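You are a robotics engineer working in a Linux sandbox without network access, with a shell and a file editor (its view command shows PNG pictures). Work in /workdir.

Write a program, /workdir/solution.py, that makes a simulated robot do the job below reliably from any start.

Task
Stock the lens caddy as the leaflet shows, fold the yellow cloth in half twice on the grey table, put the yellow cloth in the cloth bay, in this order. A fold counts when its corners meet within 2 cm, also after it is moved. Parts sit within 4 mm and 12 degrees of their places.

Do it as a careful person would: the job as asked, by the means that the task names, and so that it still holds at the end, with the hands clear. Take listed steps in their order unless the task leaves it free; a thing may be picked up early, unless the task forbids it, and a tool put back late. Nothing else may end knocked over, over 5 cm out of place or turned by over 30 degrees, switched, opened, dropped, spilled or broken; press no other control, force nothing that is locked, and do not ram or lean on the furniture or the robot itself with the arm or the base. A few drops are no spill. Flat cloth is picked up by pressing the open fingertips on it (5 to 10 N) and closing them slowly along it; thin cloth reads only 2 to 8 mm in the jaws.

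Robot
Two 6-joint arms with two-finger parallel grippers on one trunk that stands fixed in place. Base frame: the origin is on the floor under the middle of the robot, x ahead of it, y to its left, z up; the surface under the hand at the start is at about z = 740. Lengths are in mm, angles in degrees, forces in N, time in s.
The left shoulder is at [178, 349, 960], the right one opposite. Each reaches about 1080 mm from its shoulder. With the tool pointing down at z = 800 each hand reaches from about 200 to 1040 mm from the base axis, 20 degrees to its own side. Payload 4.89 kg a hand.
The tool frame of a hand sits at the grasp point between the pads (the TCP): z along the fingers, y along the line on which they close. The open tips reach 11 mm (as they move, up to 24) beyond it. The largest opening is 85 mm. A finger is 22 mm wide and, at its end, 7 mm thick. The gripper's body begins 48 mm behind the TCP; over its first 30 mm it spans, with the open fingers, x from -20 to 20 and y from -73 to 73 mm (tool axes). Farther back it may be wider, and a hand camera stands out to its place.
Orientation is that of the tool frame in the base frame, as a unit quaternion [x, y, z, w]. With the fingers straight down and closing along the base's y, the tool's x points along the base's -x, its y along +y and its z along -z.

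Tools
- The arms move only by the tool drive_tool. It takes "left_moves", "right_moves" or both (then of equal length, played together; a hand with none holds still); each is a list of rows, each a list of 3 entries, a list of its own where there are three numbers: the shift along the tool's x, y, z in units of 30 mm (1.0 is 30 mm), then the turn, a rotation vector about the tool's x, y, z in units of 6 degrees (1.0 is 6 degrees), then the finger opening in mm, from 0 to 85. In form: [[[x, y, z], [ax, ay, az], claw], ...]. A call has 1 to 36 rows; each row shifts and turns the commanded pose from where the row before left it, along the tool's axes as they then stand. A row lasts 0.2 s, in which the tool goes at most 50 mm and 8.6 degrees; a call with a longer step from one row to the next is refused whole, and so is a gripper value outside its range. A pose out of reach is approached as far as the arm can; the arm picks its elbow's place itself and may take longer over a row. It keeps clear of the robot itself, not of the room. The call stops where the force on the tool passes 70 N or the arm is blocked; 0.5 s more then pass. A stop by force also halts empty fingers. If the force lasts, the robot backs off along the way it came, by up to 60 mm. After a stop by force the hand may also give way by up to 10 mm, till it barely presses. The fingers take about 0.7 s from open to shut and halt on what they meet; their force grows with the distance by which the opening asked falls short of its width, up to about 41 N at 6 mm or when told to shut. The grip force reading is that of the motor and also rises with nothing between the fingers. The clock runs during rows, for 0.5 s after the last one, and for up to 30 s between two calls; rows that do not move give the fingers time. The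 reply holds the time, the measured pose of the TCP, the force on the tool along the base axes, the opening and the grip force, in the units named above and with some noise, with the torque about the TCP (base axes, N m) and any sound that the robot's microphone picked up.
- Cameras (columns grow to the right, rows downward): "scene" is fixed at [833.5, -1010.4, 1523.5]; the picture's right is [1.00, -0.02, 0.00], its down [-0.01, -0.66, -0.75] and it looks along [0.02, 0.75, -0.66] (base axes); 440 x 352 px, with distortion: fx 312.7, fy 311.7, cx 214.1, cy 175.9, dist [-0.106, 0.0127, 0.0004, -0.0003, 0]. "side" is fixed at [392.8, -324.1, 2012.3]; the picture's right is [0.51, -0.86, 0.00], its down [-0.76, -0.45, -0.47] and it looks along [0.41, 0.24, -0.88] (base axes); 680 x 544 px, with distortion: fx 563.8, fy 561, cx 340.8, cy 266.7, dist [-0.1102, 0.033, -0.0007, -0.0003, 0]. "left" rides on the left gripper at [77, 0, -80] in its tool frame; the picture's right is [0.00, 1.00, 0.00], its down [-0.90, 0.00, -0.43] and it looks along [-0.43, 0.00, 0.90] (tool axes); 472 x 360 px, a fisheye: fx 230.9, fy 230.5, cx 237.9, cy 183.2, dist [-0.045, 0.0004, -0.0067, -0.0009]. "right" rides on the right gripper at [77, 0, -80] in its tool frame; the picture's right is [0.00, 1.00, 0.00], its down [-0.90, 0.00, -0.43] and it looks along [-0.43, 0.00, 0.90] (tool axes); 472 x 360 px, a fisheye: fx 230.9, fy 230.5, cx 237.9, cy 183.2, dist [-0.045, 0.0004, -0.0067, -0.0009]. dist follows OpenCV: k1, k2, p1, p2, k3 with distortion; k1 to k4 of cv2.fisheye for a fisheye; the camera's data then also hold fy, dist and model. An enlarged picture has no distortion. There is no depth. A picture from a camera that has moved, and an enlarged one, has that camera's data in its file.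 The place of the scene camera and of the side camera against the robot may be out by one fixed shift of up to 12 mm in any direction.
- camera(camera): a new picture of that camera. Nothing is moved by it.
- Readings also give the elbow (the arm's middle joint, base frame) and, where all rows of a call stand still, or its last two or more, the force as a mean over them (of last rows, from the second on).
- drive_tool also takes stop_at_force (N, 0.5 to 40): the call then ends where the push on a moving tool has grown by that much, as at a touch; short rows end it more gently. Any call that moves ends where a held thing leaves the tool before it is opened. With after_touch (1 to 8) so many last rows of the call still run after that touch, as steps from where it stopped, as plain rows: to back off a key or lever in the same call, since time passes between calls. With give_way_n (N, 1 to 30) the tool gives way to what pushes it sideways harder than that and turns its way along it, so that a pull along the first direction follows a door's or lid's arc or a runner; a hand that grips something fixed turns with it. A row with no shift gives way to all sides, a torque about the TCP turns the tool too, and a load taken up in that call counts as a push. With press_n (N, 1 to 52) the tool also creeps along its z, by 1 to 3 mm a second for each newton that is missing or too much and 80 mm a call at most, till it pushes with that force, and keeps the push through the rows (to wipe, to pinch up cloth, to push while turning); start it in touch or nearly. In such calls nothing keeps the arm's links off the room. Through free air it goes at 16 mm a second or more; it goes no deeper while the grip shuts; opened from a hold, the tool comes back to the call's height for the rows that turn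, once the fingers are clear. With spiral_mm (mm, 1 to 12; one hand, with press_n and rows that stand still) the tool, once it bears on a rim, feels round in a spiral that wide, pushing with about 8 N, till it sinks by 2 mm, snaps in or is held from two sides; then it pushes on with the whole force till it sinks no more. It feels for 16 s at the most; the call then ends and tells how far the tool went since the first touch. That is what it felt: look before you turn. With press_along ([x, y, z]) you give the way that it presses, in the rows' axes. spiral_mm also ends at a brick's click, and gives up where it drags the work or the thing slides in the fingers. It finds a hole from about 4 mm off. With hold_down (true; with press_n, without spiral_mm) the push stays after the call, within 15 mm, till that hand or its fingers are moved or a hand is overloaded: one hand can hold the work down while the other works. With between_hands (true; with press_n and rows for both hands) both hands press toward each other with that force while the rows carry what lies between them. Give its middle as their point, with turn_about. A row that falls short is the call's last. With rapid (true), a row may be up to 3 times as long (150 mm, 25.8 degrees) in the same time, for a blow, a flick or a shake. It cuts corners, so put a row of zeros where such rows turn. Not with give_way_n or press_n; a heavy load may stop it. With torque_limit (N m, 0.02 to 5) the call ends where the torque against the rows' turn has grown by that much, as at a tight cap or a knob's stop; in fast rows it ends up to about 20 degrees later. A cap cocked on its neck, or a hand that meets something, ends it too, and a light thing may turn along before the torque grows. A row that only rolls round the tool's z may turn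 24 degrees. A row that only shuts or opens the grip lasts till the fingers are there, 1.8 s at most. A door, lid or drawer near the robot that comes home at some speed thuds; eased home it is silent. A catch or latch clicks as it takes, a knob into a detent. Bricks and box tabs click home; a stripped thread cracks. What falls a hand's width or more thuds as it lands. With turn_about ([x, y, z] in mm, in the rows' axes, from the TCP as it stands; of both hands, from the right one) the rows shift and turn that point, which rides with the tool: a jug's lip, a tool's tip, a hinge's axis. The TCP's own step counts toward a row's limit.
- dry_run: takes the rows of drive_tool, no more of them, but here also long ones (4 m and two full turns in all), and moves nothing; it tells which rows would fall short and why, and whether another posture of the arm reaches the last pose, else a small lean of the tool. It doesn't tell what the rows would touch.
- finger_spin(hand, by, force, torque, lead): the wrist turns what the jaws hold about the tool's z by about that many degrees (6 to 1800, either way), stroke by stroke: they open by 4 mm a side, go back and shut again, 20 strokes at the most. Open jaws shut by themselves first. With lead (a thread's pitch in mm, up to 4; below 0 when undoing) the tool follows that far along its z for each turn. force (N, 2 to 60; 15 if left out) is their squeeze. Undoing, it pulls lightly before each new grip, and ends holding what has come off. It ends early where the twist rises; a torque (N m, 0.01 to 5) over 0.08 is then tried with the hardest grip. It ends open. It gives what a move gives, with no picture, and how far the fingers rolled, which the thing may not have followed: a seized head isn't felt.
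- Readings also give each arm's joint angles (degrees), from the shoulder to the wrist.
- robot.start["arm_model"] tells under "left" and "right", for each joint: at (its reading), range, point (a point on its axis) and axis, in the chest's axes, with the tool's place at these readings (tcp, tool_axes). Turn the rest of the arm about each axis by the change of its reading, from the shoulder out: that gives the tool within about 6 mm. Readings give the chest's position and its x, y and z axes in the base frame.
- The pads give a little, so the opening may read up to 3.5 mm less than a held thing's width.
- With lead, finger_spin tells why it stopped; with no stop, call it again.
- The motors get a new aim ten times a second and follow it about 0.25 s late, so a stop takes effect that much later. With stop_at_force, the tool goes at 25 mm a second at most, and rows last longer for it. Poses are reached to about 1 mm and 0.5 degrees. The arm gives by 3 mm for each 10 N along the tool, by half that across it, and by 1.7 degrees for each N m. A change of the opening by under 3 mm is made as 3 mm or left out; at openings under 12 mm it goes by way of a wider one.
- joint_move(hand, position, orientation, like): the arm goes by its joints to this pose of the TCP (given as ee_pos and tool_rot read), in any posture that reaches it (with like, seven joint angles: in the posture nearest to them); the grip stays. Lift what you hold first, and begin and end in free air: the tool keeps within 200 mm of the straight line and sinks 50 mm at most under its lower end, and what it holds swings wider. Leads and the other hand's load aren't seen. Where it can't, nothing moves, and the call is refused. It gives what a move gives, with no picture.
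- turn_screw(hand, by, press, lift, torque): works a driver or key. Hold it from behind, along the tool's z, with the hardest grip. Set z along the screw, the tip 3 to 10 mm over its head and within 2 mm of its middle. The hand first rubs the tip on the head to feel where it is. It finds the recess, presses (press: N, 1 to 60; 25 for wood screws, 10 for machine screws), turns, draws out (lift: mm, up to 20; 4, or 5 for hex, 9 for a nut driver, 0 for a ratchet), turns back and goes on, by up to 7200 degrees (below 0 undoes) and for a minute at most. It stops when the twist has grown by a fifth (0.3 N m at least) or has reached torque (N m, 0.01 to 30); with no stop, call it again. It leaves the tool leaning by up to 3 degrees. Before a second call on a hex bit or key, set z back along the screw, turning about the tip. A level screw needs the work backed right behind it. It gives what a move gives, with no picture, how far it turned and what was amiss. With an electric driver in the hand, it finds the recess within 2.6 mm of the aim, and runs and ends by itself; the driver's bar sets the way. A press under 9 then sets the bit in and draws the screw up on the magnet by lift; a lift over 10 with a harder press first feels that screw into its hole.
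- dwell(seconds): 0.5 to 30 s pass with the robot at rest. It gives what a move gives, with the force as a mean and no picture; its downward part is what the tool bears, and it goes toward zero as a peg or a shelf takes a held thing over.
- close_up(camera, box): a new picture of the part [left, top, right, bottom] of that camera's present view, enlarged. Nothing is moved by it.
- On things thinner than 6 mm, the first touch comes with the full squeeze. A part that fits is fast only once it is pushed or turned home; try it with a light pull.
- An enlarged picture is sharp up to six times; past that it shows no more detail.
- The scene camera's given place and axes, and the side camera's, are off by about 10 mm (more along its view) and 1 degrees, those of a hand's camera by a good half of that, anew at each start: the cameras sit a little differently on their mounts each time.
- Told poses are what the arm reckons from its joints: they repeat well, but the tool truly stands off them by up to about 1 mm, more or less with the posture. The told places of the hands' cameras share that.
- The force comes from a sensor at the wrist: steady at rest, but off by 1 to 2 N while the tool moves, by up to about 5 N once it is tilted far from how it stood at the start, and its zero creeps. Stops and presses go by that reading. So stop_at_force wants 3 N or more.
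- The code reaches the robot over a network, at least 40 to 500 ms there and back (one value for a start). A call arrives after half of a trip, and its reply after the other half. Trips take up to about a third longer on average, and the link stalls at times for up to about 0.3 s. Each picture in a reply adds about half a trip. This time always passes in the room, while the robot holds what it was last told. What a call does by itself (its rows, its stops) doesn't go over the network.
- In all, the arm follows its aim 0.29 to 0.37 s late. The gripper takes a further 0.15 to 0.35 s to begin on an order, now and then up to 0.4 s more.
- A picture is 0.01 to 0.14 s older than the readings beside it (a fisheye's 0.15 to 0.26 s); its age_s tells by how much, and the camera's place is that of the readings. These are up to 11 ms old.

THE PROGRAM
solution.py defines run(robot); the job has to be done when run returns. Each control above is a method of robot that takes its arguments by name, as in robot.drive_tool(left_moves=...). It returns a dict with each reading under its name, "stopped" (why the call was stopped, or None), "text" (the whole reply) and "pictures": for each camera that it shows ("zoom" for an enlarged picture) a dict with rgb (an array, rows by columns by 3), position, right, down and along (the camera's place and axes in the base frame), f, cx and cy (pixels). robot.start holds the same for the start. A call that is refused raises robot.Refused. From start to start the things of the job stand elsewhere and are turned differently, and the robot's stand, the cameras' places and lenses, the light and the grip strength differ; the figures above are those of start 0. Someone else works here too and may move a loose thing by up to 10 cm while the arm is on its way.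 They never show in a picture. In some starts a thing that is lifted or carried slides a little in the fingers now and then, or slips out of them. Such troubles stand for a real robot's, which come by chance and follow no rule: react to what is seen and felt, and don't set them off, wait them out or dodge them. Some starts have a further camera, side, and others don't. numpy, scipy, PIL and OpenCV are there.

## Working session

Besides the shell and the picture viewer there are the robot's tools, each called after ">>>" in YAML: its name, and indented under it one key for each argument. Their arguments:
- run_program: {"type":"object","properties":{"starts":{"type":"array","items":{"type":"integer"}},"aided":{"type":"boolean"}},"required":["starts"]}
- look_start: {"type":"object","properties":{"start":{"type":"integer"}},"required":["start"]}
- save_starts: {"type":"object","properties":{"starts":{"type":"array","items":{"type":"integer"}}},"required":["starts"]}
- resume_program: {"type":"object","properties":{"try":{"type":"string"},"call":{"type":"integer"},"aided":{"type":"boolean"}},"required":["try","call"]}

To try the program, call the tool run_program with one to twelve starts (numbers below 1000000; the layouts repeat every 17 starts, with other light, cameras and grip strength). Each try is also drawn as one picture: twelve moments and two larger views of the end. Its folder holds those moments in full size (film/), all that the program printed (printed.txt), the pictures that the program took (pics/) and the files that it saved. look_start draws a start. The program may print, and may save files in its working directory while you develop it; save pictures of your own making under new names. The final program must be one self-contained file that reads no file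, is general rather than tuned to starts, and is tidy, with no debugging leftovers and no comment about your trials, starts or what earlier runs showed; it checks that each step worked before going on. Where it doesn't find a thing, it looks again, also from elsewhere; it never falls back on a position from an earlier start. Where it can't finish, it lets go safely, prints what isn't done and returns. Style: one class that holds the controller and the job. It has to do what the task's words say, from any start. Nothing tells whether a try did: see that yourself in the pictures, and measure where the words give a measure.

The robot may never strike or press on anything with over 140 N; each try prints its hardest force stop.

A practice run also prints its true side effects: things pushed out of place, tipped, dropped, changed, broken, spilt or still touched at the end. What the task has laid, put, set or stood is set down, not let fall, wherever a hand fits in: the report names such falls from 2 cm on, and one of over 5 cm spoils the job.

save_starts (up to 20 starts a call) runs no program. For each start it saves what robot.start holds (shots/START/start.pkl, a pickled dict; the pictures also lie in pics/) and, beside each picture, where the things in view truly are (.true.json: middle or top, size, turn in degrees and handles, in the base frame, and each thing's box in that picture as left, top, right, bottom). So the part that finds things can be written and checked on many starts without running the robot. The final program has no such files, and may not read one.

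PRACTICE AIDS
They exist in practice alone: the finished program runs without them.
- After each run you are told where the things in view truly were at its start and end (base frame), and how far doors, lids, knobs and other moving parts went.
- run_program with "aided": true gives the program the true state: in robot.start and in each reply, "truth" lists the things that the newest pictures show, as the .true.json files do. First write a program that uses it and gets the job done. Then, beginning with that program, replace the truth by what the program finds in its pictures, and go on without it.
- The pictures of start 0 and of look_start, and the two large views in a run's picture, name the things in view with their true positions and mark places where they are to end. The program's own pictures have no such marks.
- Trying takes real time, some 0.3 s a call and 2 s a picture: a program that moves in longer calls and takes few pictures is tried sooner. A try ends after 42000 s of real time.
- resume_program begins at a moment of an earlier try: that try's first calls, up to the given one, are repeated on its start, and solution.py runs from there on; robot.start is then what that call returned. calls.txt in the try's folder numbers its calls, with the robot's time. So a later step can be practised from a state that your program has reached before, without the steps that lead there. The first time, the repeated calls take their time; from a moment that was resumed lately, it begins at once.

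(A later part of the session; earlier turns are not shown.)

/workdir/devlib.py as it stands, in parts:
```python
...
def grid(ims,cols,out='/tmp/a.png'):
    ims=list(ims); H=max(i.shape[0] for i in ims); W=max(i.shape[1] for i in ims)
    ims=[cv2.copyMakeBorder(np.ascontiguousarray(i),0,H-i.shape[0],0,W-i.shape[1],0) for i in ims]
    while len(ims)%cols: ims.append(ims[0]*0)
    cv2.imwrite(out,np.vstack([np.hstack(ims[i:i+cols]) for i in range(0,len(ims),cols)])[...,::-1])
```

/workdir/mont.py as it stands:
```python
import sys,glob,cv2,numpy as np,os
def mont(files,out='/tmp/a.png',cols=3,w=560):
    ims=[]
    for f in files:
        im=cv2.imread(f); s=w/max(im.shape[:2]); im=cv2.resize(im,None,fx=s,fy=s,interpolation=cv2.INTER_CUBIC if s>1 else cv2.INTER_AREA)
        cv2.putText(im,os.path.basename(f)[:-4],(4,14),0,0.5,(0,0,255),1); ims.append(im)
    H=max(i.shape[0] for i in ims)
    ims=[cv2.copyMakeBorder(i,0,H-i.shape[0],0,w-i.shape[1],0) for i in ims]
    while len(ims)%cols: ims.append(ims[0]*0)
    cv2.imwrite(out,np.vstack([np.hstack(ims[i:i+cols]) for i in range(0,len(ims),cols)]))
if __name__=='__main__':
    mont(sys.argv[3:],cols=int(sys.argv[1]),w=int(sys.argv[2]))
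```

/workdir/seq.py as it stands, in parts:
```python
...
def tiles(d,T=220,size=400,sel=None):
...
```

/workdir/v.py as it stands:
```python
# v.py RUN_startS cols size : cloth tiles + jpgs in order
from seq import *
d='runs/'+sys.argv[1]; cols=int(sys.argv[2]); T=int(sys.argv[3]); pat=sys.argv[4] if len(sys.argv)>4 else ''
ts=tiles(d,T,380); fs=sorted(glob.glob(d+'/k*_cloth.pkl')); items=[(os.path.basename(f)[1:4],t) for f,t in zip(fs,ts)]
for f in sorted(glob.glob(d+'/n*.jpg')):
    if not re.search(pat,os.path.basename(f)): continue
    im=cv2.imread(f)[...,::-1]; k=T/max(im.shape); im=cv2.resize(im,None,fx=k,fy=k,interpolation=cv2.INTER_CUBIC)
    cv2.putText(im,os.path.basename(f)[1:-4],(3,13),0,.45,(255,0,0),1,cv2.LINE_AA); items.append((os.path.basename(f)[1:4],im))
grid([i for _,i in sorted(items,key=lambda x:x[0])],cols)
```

View /tmp/b.png

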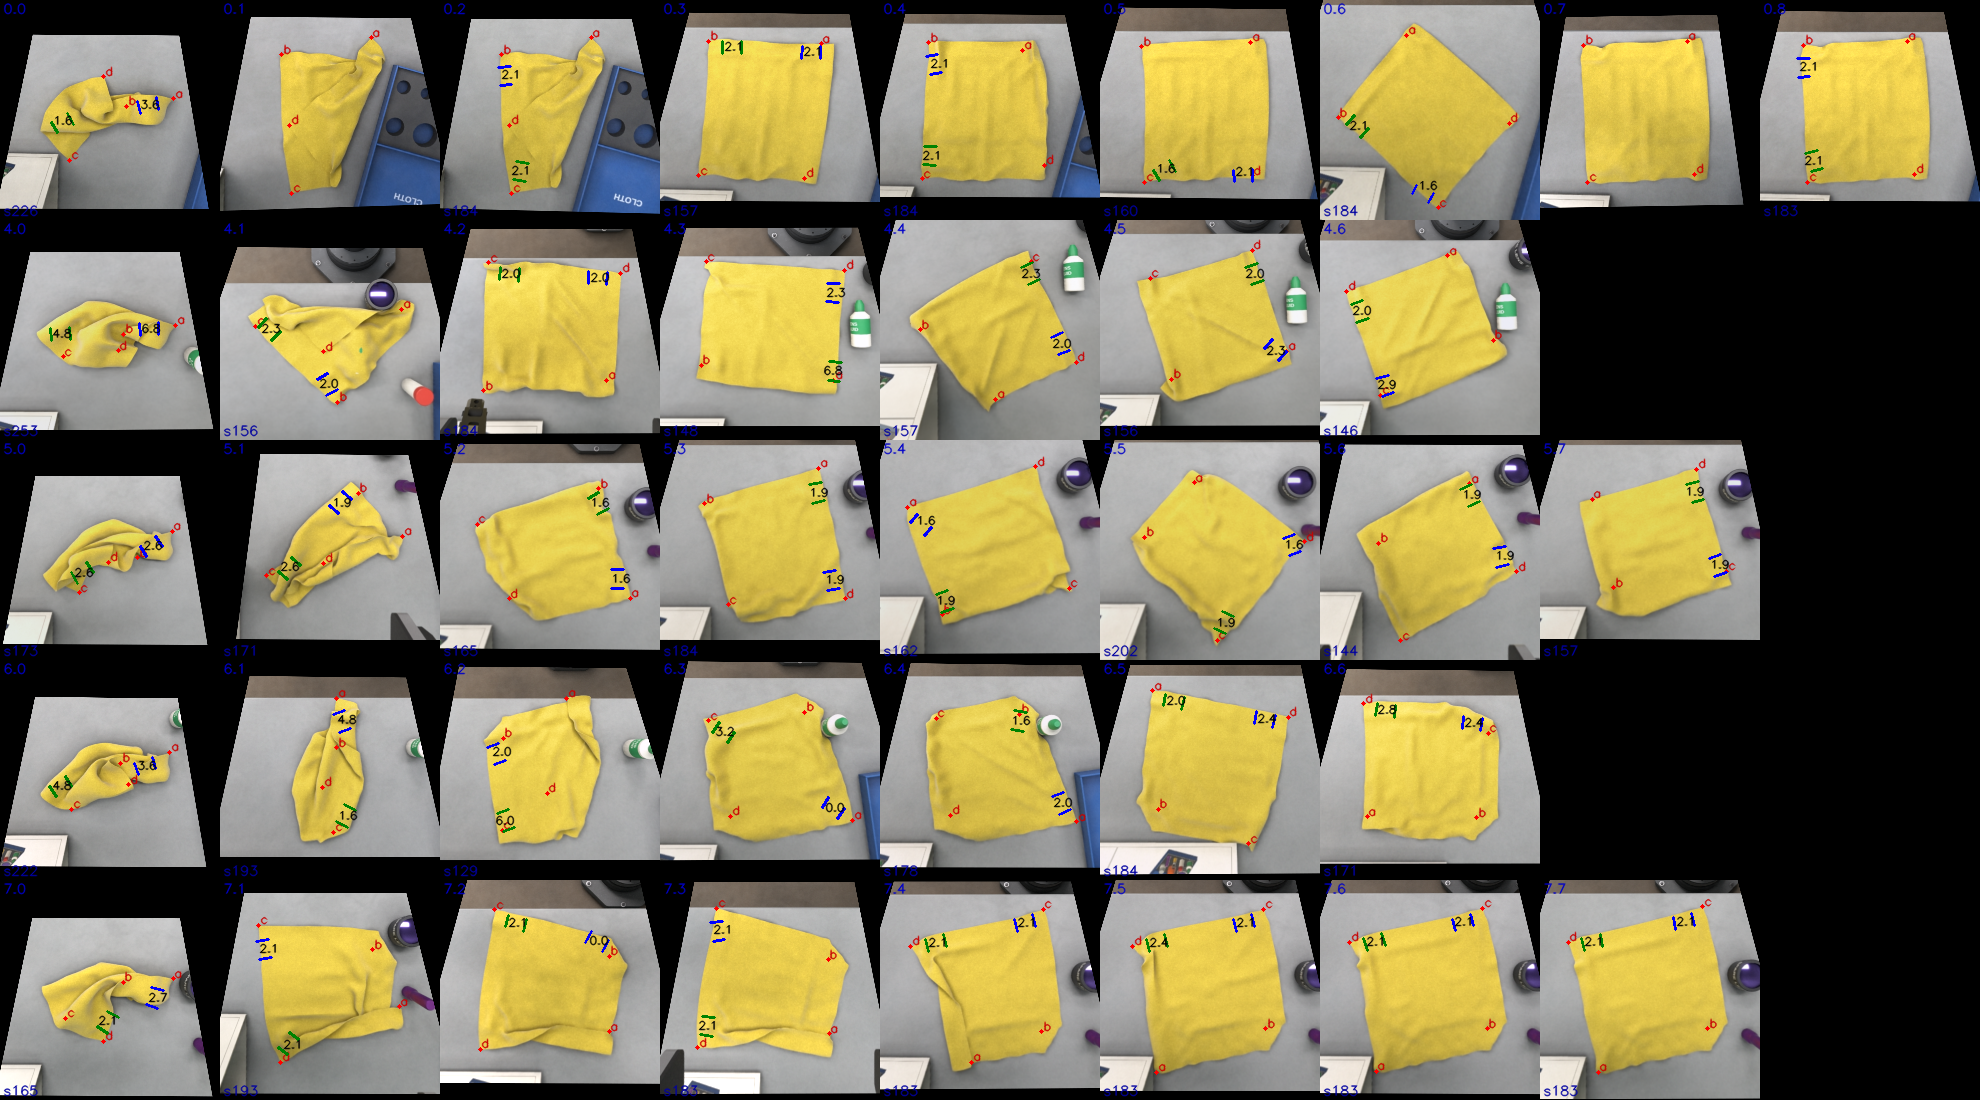

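View /tmp/a.png

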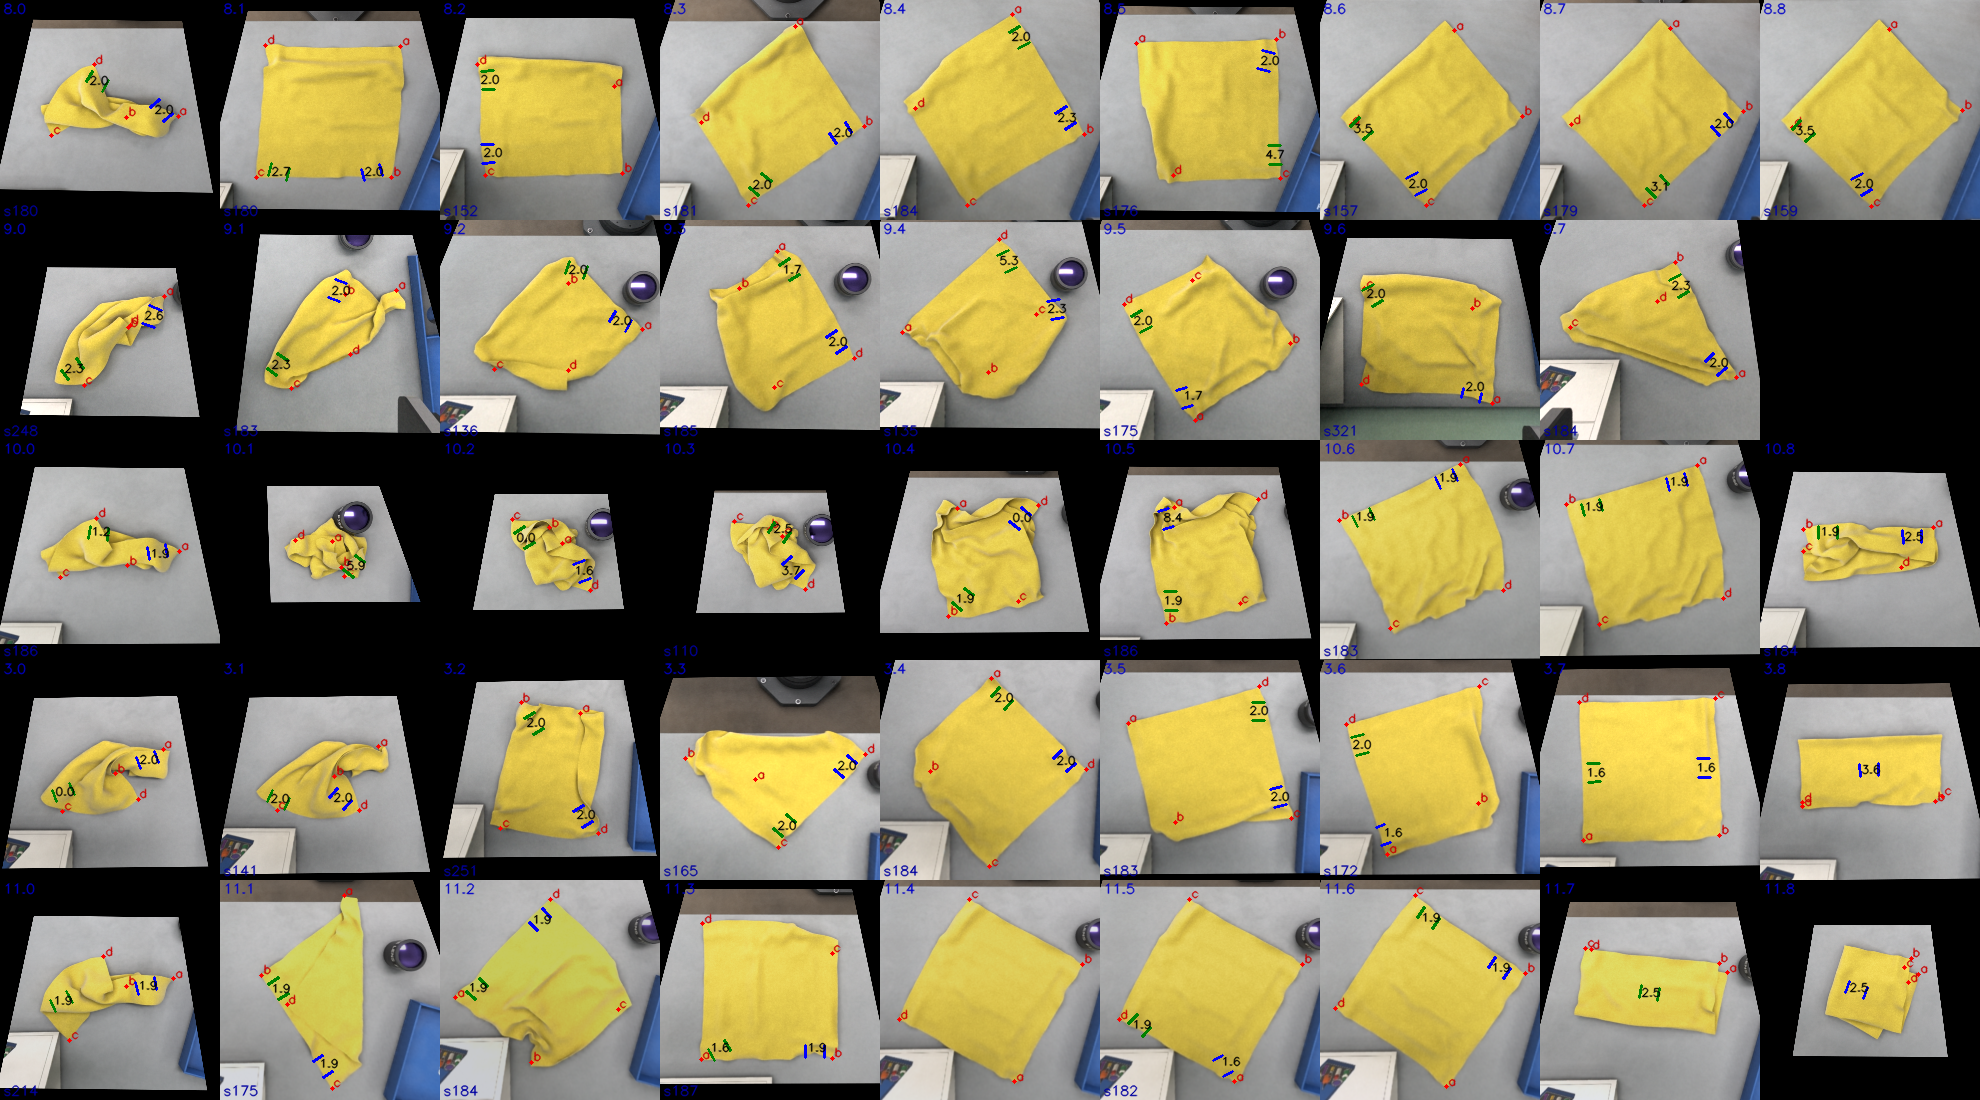

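```bash
cd /workdir && for s in 7 0; do echo == $s; grep -E 'CL (hang|touch|STATE)|stretched' runs/040_start$s/log.txt | sed -E 's/^ *[0-9]+ +//; s/, /,/g' | cut -c1-175 | tail -22; done; python3 mont.py 7 270 runs/040_start7/n*hang*.jpg runs/040_start0/n*hang*.jpg runs/040_start8/n*hang*.jpg; sed -n 1,12p runs/040_start2/log.txt | cut -c1-250; grep -E 'unshifted|SHORT|stop' runs/040_start2/log.txt | head -4 | cut -c1-250
```

```text
== 7
231.0 c98  CL STATE s2 [[628,-248,761],[491,-248,741],[406,-456,741],[660,-483,742]] 761.00 0.83 sides [238.0,138.0,225.0,255.0] diag [305.0,289.0]
258.3 c109  CL touch [[622,-248,759],[485,-270,741],[412,-425,741],[656,-487,742]] 759.00 0.77 sides [242.0,140.0,171.0,252.0] diag [275.0,276.0]
280.7 c121  CL STATE s3 [[632,-246,761],[497,-248,741],[403,-451,741],[657,-485,742]] 761.00 0.84 sides [241.0,136.0,224.0,256.0] diag [308.0,286.0]
311.6 c132  stretched 183.55 [0.1,-3.3,0.3] [0.0,2.7,0.0] 2.10 2.10
313.2 c133  CL hang [[594,-492,821],[534,-321,853],[539,-317,1026],[530,-506,1031]] 1052.00 0.12 sides [220.0,184.0,173.0,189.0] diag [275.0,257.0]
325.3 c137  CL touch [[710,-300,759],[656,-171,741],[448,-191,741],[495,-388,741]] 759.00 0.79 sides [233.0,141.0,209.0,203.0] diag [284.0,270.0]
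347.8 c149  CL STATE s4 [[709,-296,760],[654,-169,741],[431,-166,741],[499,-407,741]] 760.00 0.83 sides [238.0,140.0,223.0,250.0] diag [307.0,284.0]
373.7 c160  stretched 183.12 [-0.1,-2.9,0.2] [0.1,1.8,0.0] 2.10 2.10
375.2 c161  CL hang [[607,-367,839],[527,-189,858],[507,-174,1030],[527,-367,1027]] 1053.00 0.21 sides [204.0,196.0,174.0,194.0] diag [289.0,245.0]
386.6 c165  CL touch [[732,-367,741],[651,-167,741],[439,-197,741],[507,-387,741]] 757.00 0.88 sides [226.0,216.0,214.0,202.0] diag [339.0,263.0]
408.9 c177  CL STATE s5 [[730,-366,741],[651,-168,741],[433,-171,741],[501,-409,742]] 756.00 0.92 sides [233.0,213.0,218.0,248.0] diag [355.0,284.0]
435.3 c188  stretched 183.20 [-0.4,-3.0,0.5] [0.3,2.6,0.3] 2.10 2.10
436.9 c189  CL hang [[559,-408,849],[549,-204,860],[516,-186,1028],[527,-375,1031]] 1058.00 0.19 sides [188.0,205.0,172.0,189.0] diag [288.0,243.0]
448.5 c193  CL touch [[728,-366,741],[650,-163,741],[438,-195,741],[504,-382,741]] 762.00 0.87 sides [225.0,217.0,214.0,198.0] diag [337.0,263.0]
471.1 c205  CL STATE s6 [[728,-364,741],[651,-162,741],[431,-170,741],[494,-412,742]] 753.00 0.94 sides [239.0,216.0,220.0,250.0] diag [355.0,295.0]
498.8 c216  stretched 183.41 [-0.5,-3.5,0.5] [0.1,2.7,0.0] 2.10 2.10
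500.3 c217  CL hang [[562,-409,845],[542,-201,859],[512,-183,1027],[518,-374,1031]] 1053.00 0.20 sides [194.0,209.0,172.0,191.0] diag [294.0,245.0]
512.0 c221  CL touch [[736,-357,741],[651,-156,741],[440,-195,741],[493,-388,741]] 757.00 0.90 sides [245.0,218.0,215.0,200.0] diag [337.0,281.0]
534.6 c233  CL STATE s7 [[730,-350,741],[651,-151,741],[429,-160,741],[493,-405,743]] 751.00 0.95 sides [243.0,214.0,222.0,253.0] diag [356.0,299.0]
562.8 c244  stretched 183.05 [0.0,-2.6,0.1] [-0.1,2.3,-0.1] 2.10 2.10
564.4 c245  CL hang [[598,-376,839],[544,-182,867],[505,-170,1033],[523,-363,1030]] 1054.00 0.19 sides [206.0,203.0,171.0,194.0] diag [298.0,244.0]
577.9 c249  CL touch [[740,-348,741],[645,-151,741],[435,-197,741],[497,-385,741]] 757.00 0.89 sides [246.0,219.0,215.0,198.0] diag [340.0,277.0]
== 0
237.2 c109  CL touch [[636,-60,741],[650,-263,741],[850,-273,740],[881,-90,741]] 756.00 0.80 sides [247.0,203.0,200.0,186.0] diag [302.0,289.0]
260.4 c121  CL STATE s3 [[633,-62,741],[628,-266,742],[873,-285,741],[877,-92,741]] 751.00 0.85 sides [246.0,204.0,246.0,193.0] diag [328.0,304.0]
284.3 c132  stretched 157.26 [0.6,-2.3,-0.9] [0.0,2.2,-0.3] 2.10 2.10
286.0 c133  CL hang [[682,-82,1013],[683,-238,1030],[693,-264,829],[715,-60,835]] 1054.00 0.18 sides [182.0,157.0,203.0,205.0] diag [259.0,266.0]
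297.5 c137  CL touch [[653,-36,741],[640,-172,748],[887,-209,741],[865,14,741]] 768.00 0.80 sides [218.0,137.0,250.0,224.0] diag [291.0,292.0]
318.4 c149  CL STATE s4 [[651,-26,741],[638,-196,743],[885,-208,741],[861,15,741]] 764.00 0.82 sides [214.0,171.0,247.0,224.0] diag [296.0,307.0]
347.7 c160  stretched 184.00 [0.2,-2.9,0.1] [0.1,2.6,-0.2] 2.10 2.10
349.4 c161  CL hang [[757,-13,849],[750,-46,1030],[750,-238,1030],[787,-246,834]] 1052.00 0.19 sides [235.0,184.0,192.0,200.0] diag [289.0,282.0]
361.9 c165  CL touch [[623,-75,743],[651,-262,741],[852,-269,740],[867,-73,741]] 757.00 0.82 sides [244.0,189.0,201.0,197.0] diag [300.0,287.0]
385.6 c177  CL STATE s5 [[623,-77,743],[631,-275,744],[877,-270,741],[866,-74,741]] 751.00 0.86 sides [243.0,198.0,246.0,196.0] diag [319.0,309.0]
415.2 c188  stretched 160.37 [0.3,-1.7,-0.2] [0.3,2.8,-1.0] 2.10 1.60
416.6 c189  CL hang [[778,-67,829],[790,-275,834],[814,-244,1031],[796,-84,1041]] 1050.00 0.14 sides [213.0,208.0,201.0,161.0] diag [271.0,282.0]
427.9 c193  CL touch [[656,-185,743],[806,-313,743],[938,-118,745],[813,-15,746]] 756.00 0.82 sides [231.0,197.0,235.0,162.0] diag [290.0,298.0]
452.5 c205  CL STATE s6 [[658,-183,743],[808,-308,743],[972,-126,742],[818,3,744]] 752.00 0.88 sides [245.0,195.0,245.0,201.0] diag [319.0,311.0]
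481.2 c216  stretched 184.74 [1.4,-0.5,-0.7] [0.2,2.6,-0.4] 1.60 2.10
482.6 c217  CL hang [[852,-297,848],[845,-282,1032],[860,-81,1026],[837,-81,829]] 1053.00 0.20 sides [217.0,185.0,202.0,198.0] diag [280.0,286.0]
495.2 c221  CL touch [[615,-77,743],[649,-270,741],[855,-266,747],[860,-67,744]] 760.00 0.81 sides [245.0,196.0,206.0,199.0] diag [306.0,293.0]
514.7 c234  CL STATE s7 [[620,-81,743],[627,-270,744],[876,-262,742],[862,-68,744]] 752.00 0.86 sides [242.0,189.0,249.0,195.0] diag [314.0,310.0]
544.3 c246  CL STATE s8 [[620,-81,743],[627,-270,744],[876,-262,742],[862,-68,744]] 752.00 0.86 sides [242.0,189.0,249.0,195.0] diag [314.0,310.0]
574.3 c257  stretched 183.67 [0.5,-2.3,-1.1] [0.2,2.7,-0.9] 2.10 2.10
576.1 c258  CL hang [[746,-76,854],[750,-110,1030],[732,-310,1032],[758,-311,843]] 1056.00 0.19 sides [236.0,179.0,201.0,191.0] diag [294.0,275.0]
588.8 c262  CL touch [[637,-63,743],[651,-259,741],[855,-275,740],[882,-81,744]] 756.00 0.80 sides [246.0,197.0,205.0,196.0] diag [304.0,292.0]
    0    0.0 c0  cwd /workdir/runs/040_start2 False ['stopped', 'text', 'time_s', 'left_ee_pos', 'left_tool_rot', 'left_force', 'left_moment', 'left_gripper_width']
   97   33.7 c17  calibration right [0.9,0.5,-2.9,0.1,-0.3,0.0] 0.99 [813.4,152.0,740.0] -91.25
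  197   69.0 c34  calibration left [-4.9,-0.6,0.4,0.1,-0.3,-0.0] 0.99 [813.4,151.9,740.0] -91.30
  230   80.7 c42  CL STATE s0 [[654, -147, 743], [656, -233, 741], [717, -368, 743], [676, -225, 764]] 789.00 0.25 sides [84.0,86.0,148.0,150.0] diag [230.0,32.0]
  230   80.7 c42  flaw [39.0,203.0,44.0,238.0] [225.0,223.0] [3.0,10.0,4.0,40.0] 0.25 [8.5,25.2,39.8,46.9]
  230   80.7 c42  FLAW 0 211.26
  230   80.7 c42  corners ([679.0, -393.0], 89, 0.0, 0.0) ([715.0, -369.0], 119, 0.0, 1.0) ([697.0, -171.0], 96, 0.0, 0.0) ([657.0, -153.0], 84, 0.1, 1.0)
  230   80.7 c42  hold 1.00 30.78 [715.0,-369.0] [657.0,-153.0]
  265   94.8 c46 n002 unshifted left 127 451
  298  110.5 c54  CL STATE s1 [[654, -147, 743], [656, -233, 741], [717, -368, 743], [676, -225, 764]] 789.00 0.25 sides [84.0,86.0,148.0,150.0] diag [230.0,32.0]
  298  110.5 c54  flaw [40.0,204.0,44.0,238.0] [225.0,224.0] [3.0,11.0,4.0,39.0] 0.25 [9.5,25.9,40.2,48.0]
  298  110.5 c54  FLAW 1 210.10
    0    0.0 c0  cwd /workdir/runs/040_start2 False ['stopped', 'text', 'time_s', 'left_ee_pos', 'left_tool_rot', 'left_force', 'left_moment', 'left_gripper_width']
  265   94.8 c46 n002 unshifted left 127 451
  325  124.2 c58 n004 unshifted left 114 456
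  413  153.2 c70 n006 unshifted left 120 462
```

View /tmp/a.png

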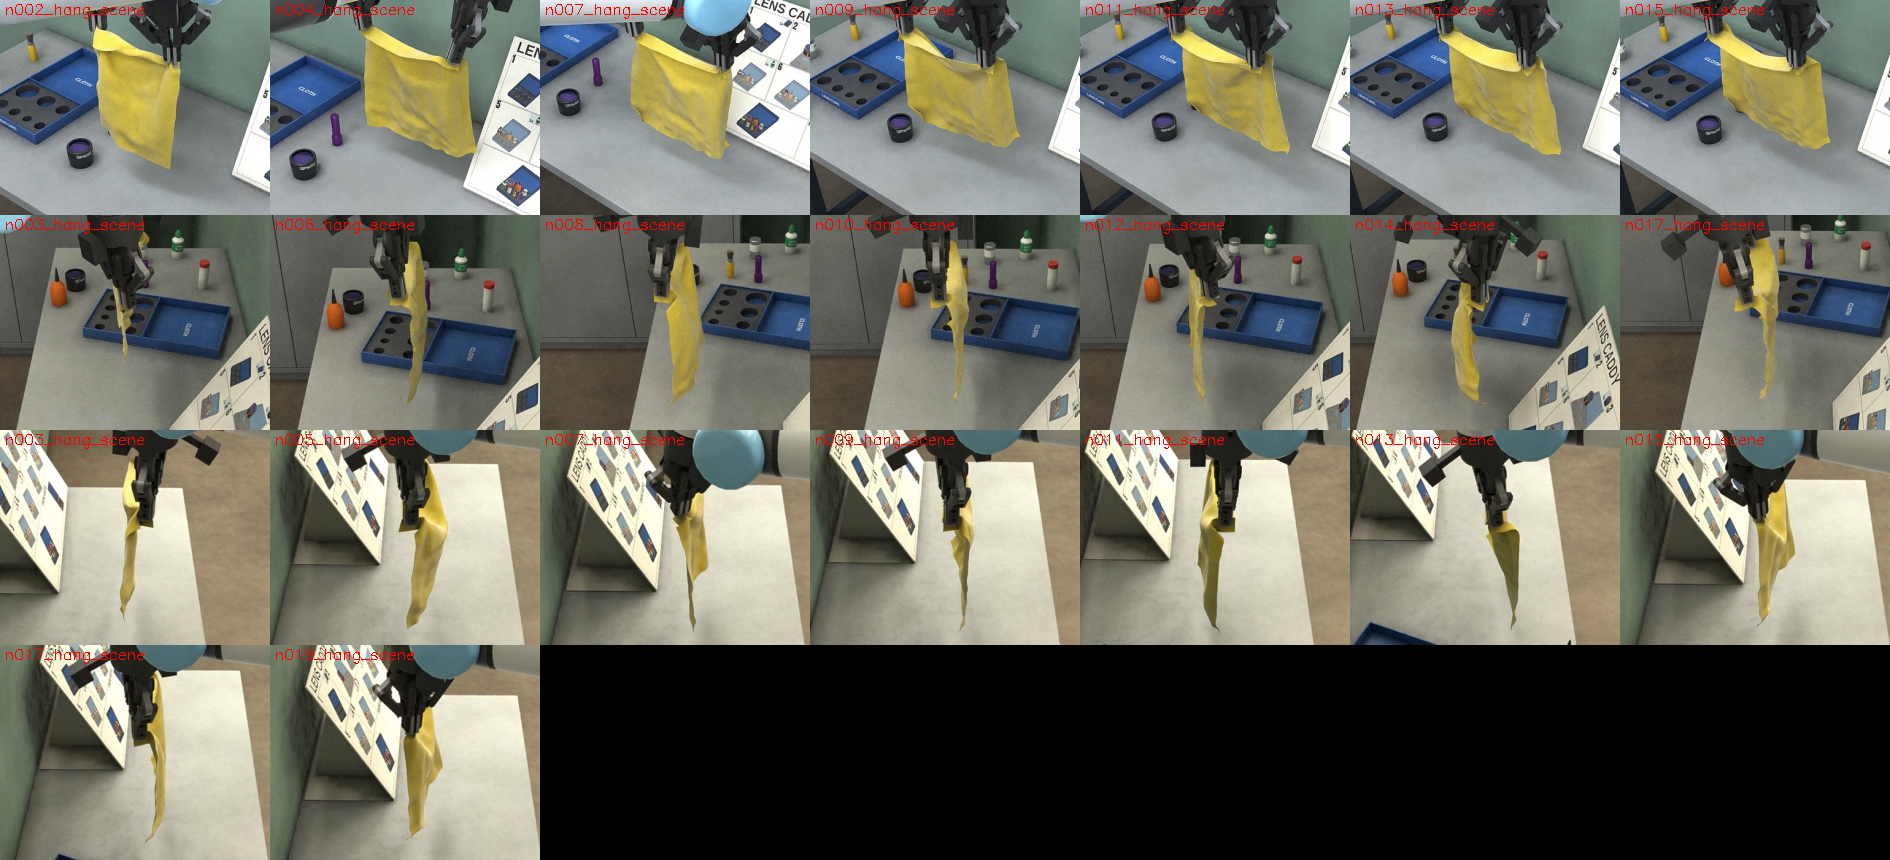

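```bash
cd /workdir && grep -E 'STATE|unshifted|pinched|stretched|lay plan|laid|CL (hang|touch|opened)|calibration' runs/040_start8/log.txt | cut -c1-52 | sed -n 1,32p; echo; grep -hE 'stop |SHORT|NO STANCE|LOWERING|FAILED' runs/040_start*/log.txt | grep -v 'push on\|grown' | cut -c14-210 | head -30; sed -n 40,75p runs/040_start8/calls.txt | cut -c1-100
```

```text
   93   34.2 c17  calibration right [-1.5,2.4,0.7,0.
  186   69.4 c34  calibration left [0.1,2.1,4.9,0.3,
  219   81.8 c42  CL STATE s0 [[613, -10, 742], [615
  238   91.6 c46 n002 unshifted left 45 127
  239   91.6 c47  unshifted right 6 658
  278   97.5 c50  pinched left [602.8,-39.9,765.4,-4
  392  105.7 c53  stretched 180.52 [0.5, -2.8, -0.1]
  412  107.2 c54  CL hang [[578, -28, 1031], [615, -
  414  107.2 c55  lay plan 25.52 (array([517., -40.,
  550  116.6 c57  laid True 2.00 1.60
  571  118.0 c58  CL touch [[506, 60, 740], [734, 75
  633  123.8 c60  CL opened [[514, 92, 741], [738, 7
  676  137.1 c70  CL STATE s1 [[499, 89, 742], [738,
  707  152.2 c74  unshifted left 0 600
  709  152.2 c75  unshifted right 0 594
  740  158.1 c78  pinched left [728.7,37.1,765.4,-16
  835  164.8 c81  stretched 180.96 [0.4, -2.3, 0.0] 
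  851  166.2 c82  CL hang [[679, 74, 835], [693, 51,
  853  166.2 c83  lay plan 26.63 (array([781., -64.,
  968  175.2 c85  laid True 2.00 2.00
  986  176.8 c86  CL touch [[635, 58, 741], [799, 39
 1046  182.5 c88  CL opened [[634, 57, 741], [791, 7
 1104  201.6 c98  CL STATE s2 [[634, 57, 741], [791,
 1139  214.3 c102  unshifted left 0 515
 1140  214.3 c103  unshifted right 4 621
 1179  220.2 c106  pinched left [755.1,-166.1,767.3,
 1243  229.0 c109  stretched 152.66 [1.3, -2.5, 0.9]
 1254  230.3 c110  CL hang [[681, -209, 831], [667, 
 1255  230.3 c111  lay plan 41.59 (array([ 685., -16
 1324  240.6 c113  laid True 2.00 2.00
 1335  241.9 c114  CL touch [[463, -26, 741], [643, 
 1365  247.6 c116  CL opened [[463, -27, 741], [645,

c53  stop stopped in row 17 (left hand): the force on the tool changed by as much as was asked; the commanded pose now l
c58  stop stopped in row 3 (right hand): the force on the tool changed by as much as was asked; the commanded pose now l
c81  SHORT 103.19 [680.4,-107.0,841.2,93.9,-15.9,-0.0] [714.7,-105.1,810.4,94.2,-16.0,0.0] [908.9,-30.8,895.1,-76.7,-22.5,2.4] [916.4,-88.3,809.7,79.2,8.0,0.0] time_s: 177.0
c104  stop stopped in row 5 (left hand): the force on the tool changed by as much as was asked; the commanded pose now li
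c132  stop stopped in row 5 (left hand): the force on the tool changed by as much as was asked; the commanded pose now li
c137  stop stopped in row 3 (left hand): the force on the tool changed by as much as was asked; the commanded pose now li
c160  stop stopped in row 7 (right hand): the force on the tool changed by as much as was asked; the commanded pose now l
c188  stop stopped in row 6 (left hand): the force on the tool changed by as much as was asked; the commanded pose now li
c216  stop stopped in row 6 (left hand): the force on the tool changed by as much as was asked; the commanded pose now li
c221  stop stopped in row 3 (left hand): the force on the tool changed by as much as was asked; the commanded pose now li
c227  stop stopped in row 19 (left hand): the arm was blocked (arm near the other arm); the commanded pose is now the mea
c236  stop stopped in row 6 (left hand): the force on the tool passed its limit at 70 N (the readings are from after the 
c238  SHORT 181.40 [805.9,-183.3,941.3,-104.0,27.4,3.4] [857.6,-69.6,809.7,-178.7,-8.0,0.0] [845.2,-266.5,828.8,-145.8,-10.1,1.3] [860.4,-240.6,809.7,-148.7,-8.0,0.0] time_s: 528.1
c257  stop stopped in row 6 (left hand): the force on the tool changed by as much as was asked; the commanded pose now li
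c53  stop stopped in row 17 (left hand): the force on the tool changed by as much as was asked; the commanded pose now l
c81  stop stopped in row 12 (right hand): the force on the tool changed by as much as was asked; the commanded pose now 
c109  stop stopped in row 8 (left hand): the force on the tool changed by as much as was asked; the commanded pose now li
c53  stop stopped in row 18 (left hand): the force on the tool changed by as much as was asked; the commanded pose now l
c56  stop stopped in row 12 (right hand): the held thing left the tool; the commanded pose is now the measured one
c56  LOWERING [875.7,-147.4,1004.6] [667.0,-200.0,740.0]
c59  stop stopped in row 3 (left hand): the force on the tool changed by as much as was asked; the commanded pose now li
c127  stop stopped in row 11 (right hand): the force on the tool changed by as much as was asked; the commanded pose now 
c132  stop stopped in row 3 (left hand): the force on the tool changed by as much as was asked; the commanded pose now li
c177  stop stopped in row 11 (right hand): the force on the tool changed by as much as was asked; the commanded pose now 
c182  stop stopped in row 2 (left hand): the force on the tool changed by as much as was asked; the commanded pose now li
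c207  stop stopped in row 6 (left hand): the force on the tool changed by as much as was asked; the commanded pose now li
c239  LOWERING [757.1,-103.7,843.4] [667.0,-200.0,740.0]
c246  FOLD1 FAILED
c265  stop stopped in row 9 (left hand): the force on the tool changed by as much as was asked; the commanded pose now li
c49  stop stopped in row 4 (right hand): the force on the tool changed by as much as was asked; the commanded pose now l
40 79.7 s close_up
41 81.8 s drive_tool
42 81.8 s close_up
43 85.3 s drive_tool
44 89.9 s drive_tool
45 91.6 s drive_tool
46 91.7 s camera
47 91.8 s camera
48 93.0 s drive_tool
49 94.6 s drive_tool
50 97.5 s drive_tool
51 98.7 s drive_tool
52 102.5 s drive_tool
53 105.7 s drive_tool
54 107.2 s drive_tool
55 107.3 s close_up
56 111.5 s drive_tool
57 116.6 s drive_tool
58 118.0 s drive_tool
59 121.6 s drive_tool
60 123.8 s drive_tool
61 125.4 s drive_tool
62 126.8 s drive_tool
63 130.2 s drive_tool
64 132.9 s drive_tool
65 133.0 s camera
66 133.2 s close_up
67 135.0 s drive_tool
68 135.1 s close_up
69 137.1 s drive_tool
70 137.2 s close_up
71 144.5 s drive_tool
72 150.4 s drive_tool
73 152.2 s drive_tool
74 152.2 s camera
75 152.3 s camera
```

```bash
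cd /workdir && grep -n -B6 -A3 'SHORT 103' runs/040_start0/log.txt | cut -c1-330 | tail -8; sed -n 76,82p runs/040_start0/calls.txt; grep -B8 'arm was blocked' runs/040_start0/log.txt | cut -c1-200 | tail -6; grep -h -A1 'limit at' runs/040_start7/log.txt | cut -c1-330; grep -B12 'FOLD1 FAILED' runs/040_start10/log.txt runs/040_start11/log.txt | cut -c20-260 | grep -vE 'CL|flaw'
```

```text
26-  897  165.1 c77  flaw [174.0,249.0,84.0,268.0] [257.0,312.0] [22.0,9.0,3.0,22.0] 0.55 [0.8,4.4,14.8,22.3]
27-  897  165.1 c77  FLAW 1 165.85
28-  897  165.1 c77  corners ([663.0, 47.0], 61, 0.0, 1.0) ([693.0, -117.0], 88, 0.9, 1.0) ([942.0, -99.0], 90, 0.9, 1.0) ([931.0, -16.0], 101, 0.1, 0.0) ([691.0, 68.0], 100, 0.1, 0.0)
29-  897  165.1 c77  hold 1.38 55.18 [693.0,-117.0] [942.0,-99.0]
30:  927  177.0 c81  SHORT 103.19 [680.4,-107.0,841.2,93.9,-15.9,-0.0] [714.7,-105.1,810.4,94.2,-16.0,0.0] [908.9,-30.8,895.1,-76.7,-22.5,2.4] [916.4,-88.3,809.7,79.2,8.0,0.0] time_s: 177.0
31-left_ee_pos: [680.4, -107.0, 841.2]
32-left_tool_rot: [0.724, -0.676, 0.101, 0.094]
33-left_force: [-0.8, 0.0, -0.1]
76 165.1 s drive_tool
77 165.3 s close_up
78 168.5 s drive_tool
79 169.7 s drive_tool
80 175.6 s drive_tool
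81 177.0 s drive_tool
82 181.5 s drive_tool
 2635  482.6 c218  lay plan 60.93 (array([ 751., -256.,  754.]), np.float64(-90.0), np.float64(178.9329338762687))
 2755  493.6 c220  laid True 1.60 2.10
 2773  495.2 c221  stop stopped in row 3 (left hand): the force on the tool changed by as much as was asked; the commanded pose now li
 2773  495.2 c221  CL touch [[615, -77, 743], [649, -270, 741], [855, -266, 747], [860, -67, 744]] 760.00 0.81 sides [245.0,196.0,206.0,199.0] diag [306.0,293.0]
 2827  501.0 c223  CL opened [[620, -81, 743], [626, -269, 744], [876, -262, 742], [862, -68, 744]] 752.00 0.86 sides [242.0,188.0,250.0,195.0] diag [314.0,310.0]
 2849  509.9 c227  stop stopped in row 19 (left hand): the arm was blocked (arm near the other arm); the commanded pose is now the mea
 1343  237.5 c99  stop stopped in row 18 (left hand): the force on the tool passed its limit at 80 N (the readings are from after the
 1362  248.2 c103  unshifted left 0 768
g.txt- 3234  506.5 c235  widths 1.90 1.90
g.txt- 3236  506.5 c236 n016 hang_scene
g.txt- 3297  512.2 c238 n017 free
g.txt- 3300  512.2 c239 n018 free
g.txt- 3300  512.2 c239  free corners [707.9,-40.3] [714.5,-238.6] err [29.1,-25.7,1.0] [-0.5,0.6,17.0]
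g.txt- 3300  512.2 c239  LOWERING [757.1,-103.7,843.4] [667.0,-200.0,740.0]
g.txt: 3490  528.1 c246  FOLD1 FAILED

g.txt- 1841  320.4 c139 n010 hang_scene
g.txt- 1842  320.4 c139  lay plan 79.81 (array([ 747., -164.,  754.]), np.float64(60.0), np.float64(179.79936972345484))
g.txt- 1972  331.2 c141  laid True 1.90 1.60
g.txt- 1986  332.7 c142  stop stopped in row 3 (right hand): the force on the tool changed by as much as was asked; the commanded pose now l
g.txt- 2080  356.6 c154  FLAW 4 15.53
g.txt- 2084  358.9 c155  SAVED
g.txt- 2084  358.9 c155  halve [1.76] [740.8,-168.2,763.9,-119.3,8.0,0.0] [646.5,-336.4,763.5,60.7,0.0,0.0] [0.9,-0.5,0.0]
g.txt- 2107  369.4 c159 n012 unshifted left 400 1666
g.txt: 2107  369.4 c159  FOLD1 FAILED
```

```bash
cd /workdir && python3 v.py 040_start1 6 300 'hang' && cp /tmp/a.png /tmp/b.png; python3 - <<'EOF'
from seq import *
ims=[]
for s,k in ((1,4),(3,4),(11,4)): ims+=tiles(f'runs/040_start{s}',300,330)[-k:]; ims+=[cv2.resize(cv2.imread(f)[...,::-1],(300,300)) for f in sorted(glob.glob(f'runs/040_start{s}/n*hang*'))[-3:-1]]
grid(ims,6)
EOF
```

```text
(no output)
```

View /tmp/a.png

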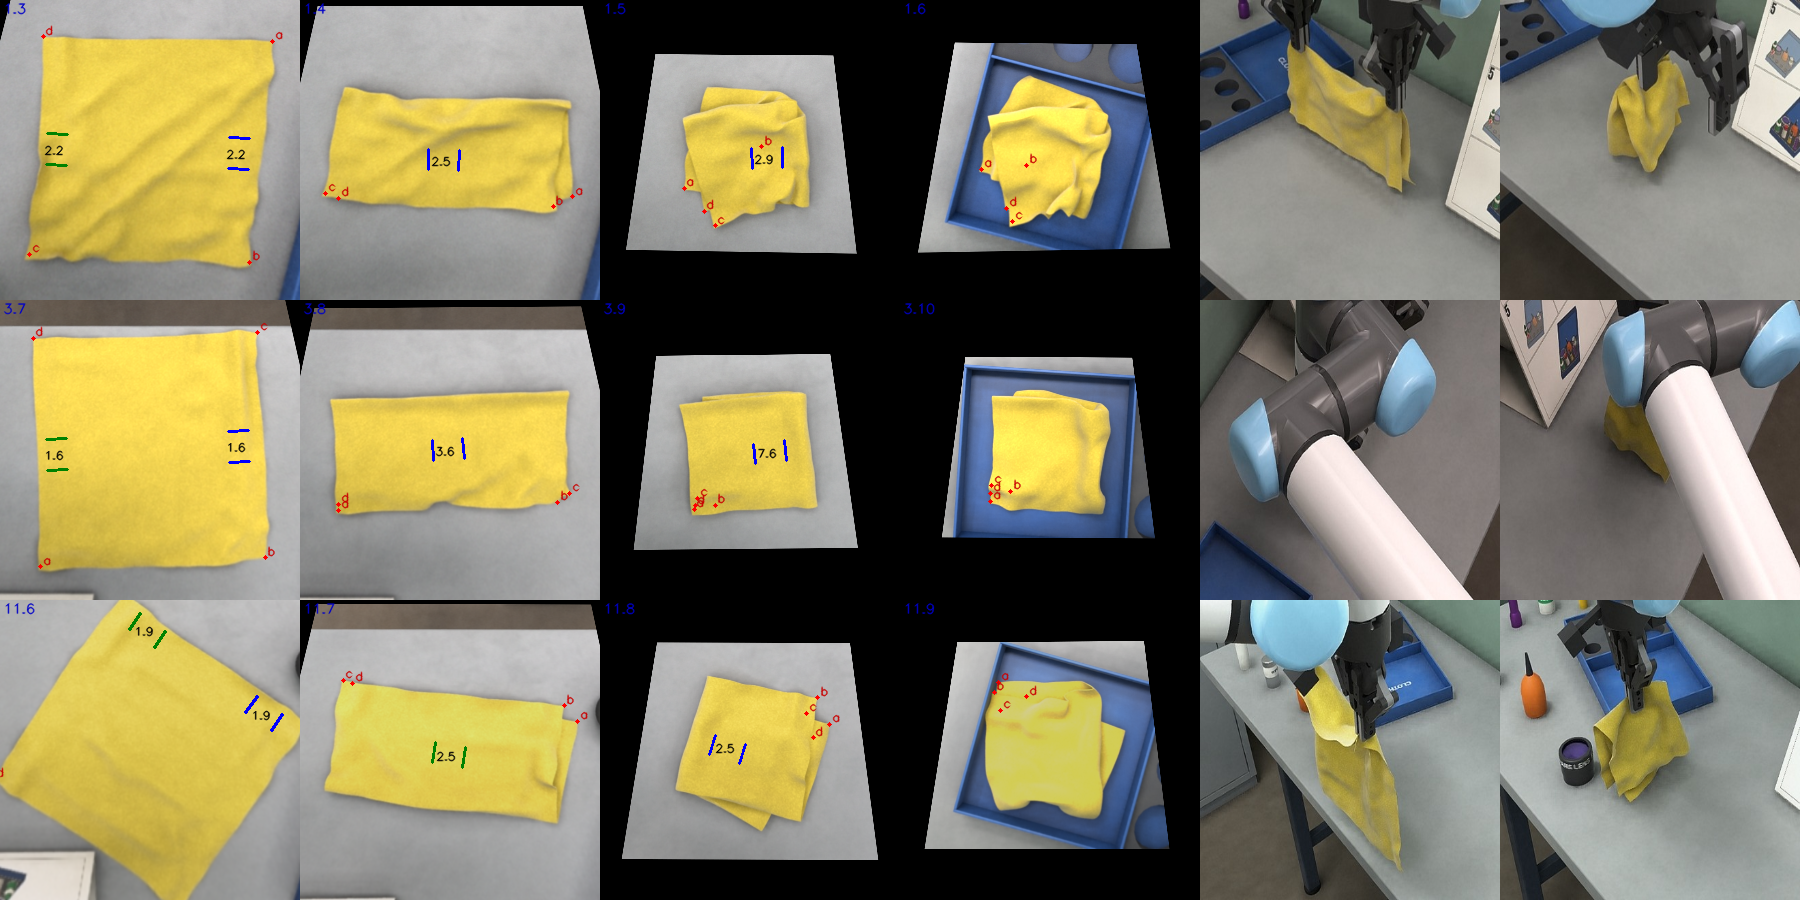

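```bash
cd /workdir; sed -n 31,52p runs/040_start0/log.txt | cut -c1-260; sed -n 225,238p runs/040_start0/calls.txt; grep -A4 'arm was blocked' runs/040_start0/log.txt | cut -c1-200; grep -E ' c23[3-6] ' runs/040_start0/log.txt | cut -c1-200;  grep -E ' c(9[7-9]|10[0-6]) ' runs/040_start7/log.txt | cut -c1-260; ls runs/040_start7
```

```text
left_ee_pos: [680.4, -107.0, 841.2]
left_tool_rot: [0.724, -0.676, 0.101, 0.094]
left_force: [-0.8, 0.0, -0.1]
left_moment: [-0.02, -0.07, 0.03]
left_gripper_width: 32.0
left_grip_force:
  977  194.8 c93  CL STATE s2 [[662, 46, 743], [693, -117, 745], [945, -99, 743], [821, -102, 742]] 762.00 0.54 sides [217.0,166.0,253.0,124.0] diag [318.0,129.0]
  977  194.8 c93  flaw [172.0,250.0,85.0,270.0] [258.0,313.0] [23.0,9.0,3.0,24.0] 0.55 [0.0,4.4,15.1,32.7]
  977  194.8 c93  FLAW 2 165.24
  977  194.8 c93  corners ([695.0, -117.0], 89, 0.9, 1.0) ([943.0, -99.0], 90, 0.9, 1.0) ([932.0, -15.0], 100, 0.2, 0.0) ([665.0, 47.0], 59, 0.0, 1.0)
  978  194.8 c93  hold 1.37 55.05 [695.0,-117.0] [943.0,-99.0]
 1011  207.2 c97  unshifted left 0 471
 1013  207.2 c98  unshifted right 0 848
 1071  213.9 c101  pinched left [730.7,-103.5,766.7,94.2,-16.5,-0.2] [16.2,-0.1,1.3] 2.10 right [904.0,-84.7,765.8,79.5,7.7,-0.4] [-13.4,3.6,1.1] 2.10
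 1090  215.2 c102  CL taken [[666, 41, 743], [724, -118, 742], [909, -96, 741], [827, -100, 742]] 763.00 0.49 sides [214.0,169.0,186.0,82.0] diag [279.0,105.0]
 1180  223.2 c104  stop stopped in row 5 (left hand): the force on the tool changed by as much as was asked; the commanded pose now li
 1180  223.2 c104  stretched 184.63 [-0.3, -2.7, -0.1] [-0.2, 3.0, -0.6] 2.10 2.10
 1190  224.7 c105  CL hang [[830, 57, 833], [808, 23, 1026], [791, -163, 1029], [818, -183, 837]] 1052.00 0.17 sides [240.0,197.0,187.0,195.0] diag [297.0,280.0]
 1190  224.7 c105  widths 2.10 2.10
 1192  224.7 c106 n006 hang_scene
 1193  224.7 c106  lay plan 63.59 (array([ 751., -256.,  754.]), np.float64(-90.0), np.float64(177.86273645255713))
 1264  235.8 c108  laid True 2.10 2.10
225 504.1 s drive_tool
226 505.4 s drive_tool
227 509.9 s drive_tool
228 511.2 s drive_tool
229 511.4 s camera
230 511.8 s close_up
231 513.2 s drive_tool
232 513.4 s close_up
233 514.7 s drive_tool
234 514.9 s close_up
235 522.9 s drive_tool
236 524.8 s drive_tool
237 526.1 s drive_tool
238 528.1 s drive_tool
 2849  509.9 c227  stop stopped in row 19 (left hand): the arm was blocked (arm near the other arm); the commanded pose is now the mea
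 2866  514.7 c234  CL STATE s7 [[620, -81, 743], [627, -270, 744], [876, -262, 742], [862, -68, 744]] 752.00 0.86 sides [242.0,189.0,249.0,195.0] diag [314.0,310.0]
 2866  514.7 c234  flaw [212.0,245.0,213.0,253.0] [327.0,328.0] [5.0,6.0,7.0,12.0] 0.90 [-2.7,2.1,12.9,44.6]
 2866  514.7 c234  FLAW 7 37.72
 2866  514.7 c234  corners ([628.0, -269.0], 92, 0.7, 1.0) ([874.0, -261.0], 94, 0.8, 1.0) ([869.0, -48.0], 85, 0.6, 0.7) ([616.0, -57.0], 94, 0.5, 0.5)
 2866  514.7 c234  CL STATE s7 [[620, -81, 743], [627, -270, 744], [876, -262, 742], [862, -68, 744]] 752.00 0.86 sides [242.0,189.0,249.0,195.0] diag [314.0,310.0]
 2866  514.7 c234  flaw [212.0,245.0,213.0,253.0] [327.0,328.0] [5.0,6.0,7.0,12.0] 0.90 [-2.7,2.1,12.9,44.6]
 2866  514.7 c234  FLAW 7 37.72
 2866  514.7 c234  corners ([628.0, -269.0], 92, 0.7, 1.0) ([874.0, -261.0], 94, 0.8, 1.0) ([869.0, -48.0], 85, 0.6, 0.7) ([616.0, -57.0], 94, 0.5, 0.5)
 2866  514.7 c234  hold 1.13 34.95 [874.0,-261.0] [869.0,-48.0]
 2889  524.8 c236  stop stopped in row 6 (left hand): the force on the tool passed its limit at 70 N (the readings are from after the 
 1332  231.0 c98  CL STATE s2 [[628, -248, 761], [491, -248, 741], [406, -456, 741], [660, -483, 742]] 761.00 0.83 sides [238.0,138.0,225.0,255.0] diag [305.0,289.0]
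 1332  231.0 c98  flaw [216.0,205.0,236.0,250.0] [308.0,331.0] [6.0,24.0,17.0,11.0] 0.88 [-2.5,-0.1,12.2,49.5]
 1332  231.0 c98  FLAW 2 44.64
 1332  231.0 c98  corners ([409.0, -453.0], 86, 0.8, 1.0) ([659.0, -482.0], 87, 0.6, 1.0) ([668.0, -246.0], 76, 0.5, 0.0) ([508.0, -216.0], 133, 0.0, 0.0) ([458.0, -247.0], 135, 0.0, 0.1)
 1332  231.0 c98  hold 0.79 28.50 [409.0,-453.0] [458.0,-247.0]
 1332  231.0 c98  hold 0.77 54.25 [409.0,-453.0] [660.0,-479.0]
 1332  231.0 c98  hold 0.75 29.02 [409.0,-453.0] [471.0,-239.0]
 1343  237.5 c99  stop stopped in row 18 (left hand): the force on the tool passed its limit at 80 N (the readings are from after the
 1362  248.2 c103  unshifted left 0 768
 1364  248.2 c104  unshifted right 0 727
calls.txt
film
film.png
k001_cloth.pkl
k003_cloth.pkl
k005_cloth.pkl
k006_cloth.pkl
k008_cloth.pkl
k010_cloth.pkl
k012_cloth.pkl
k014_cloth.pkl
log.txt
n002_hang_scene.jpg
n004_hang_scene.jpg
n007_hang_scene.jpg
n009_hang_scene.jpg
n011_hang_scene.jpg
n013_hang_scene.jpg
n015_hang_scene.jpg
pics
printed.txt
solution.py
```

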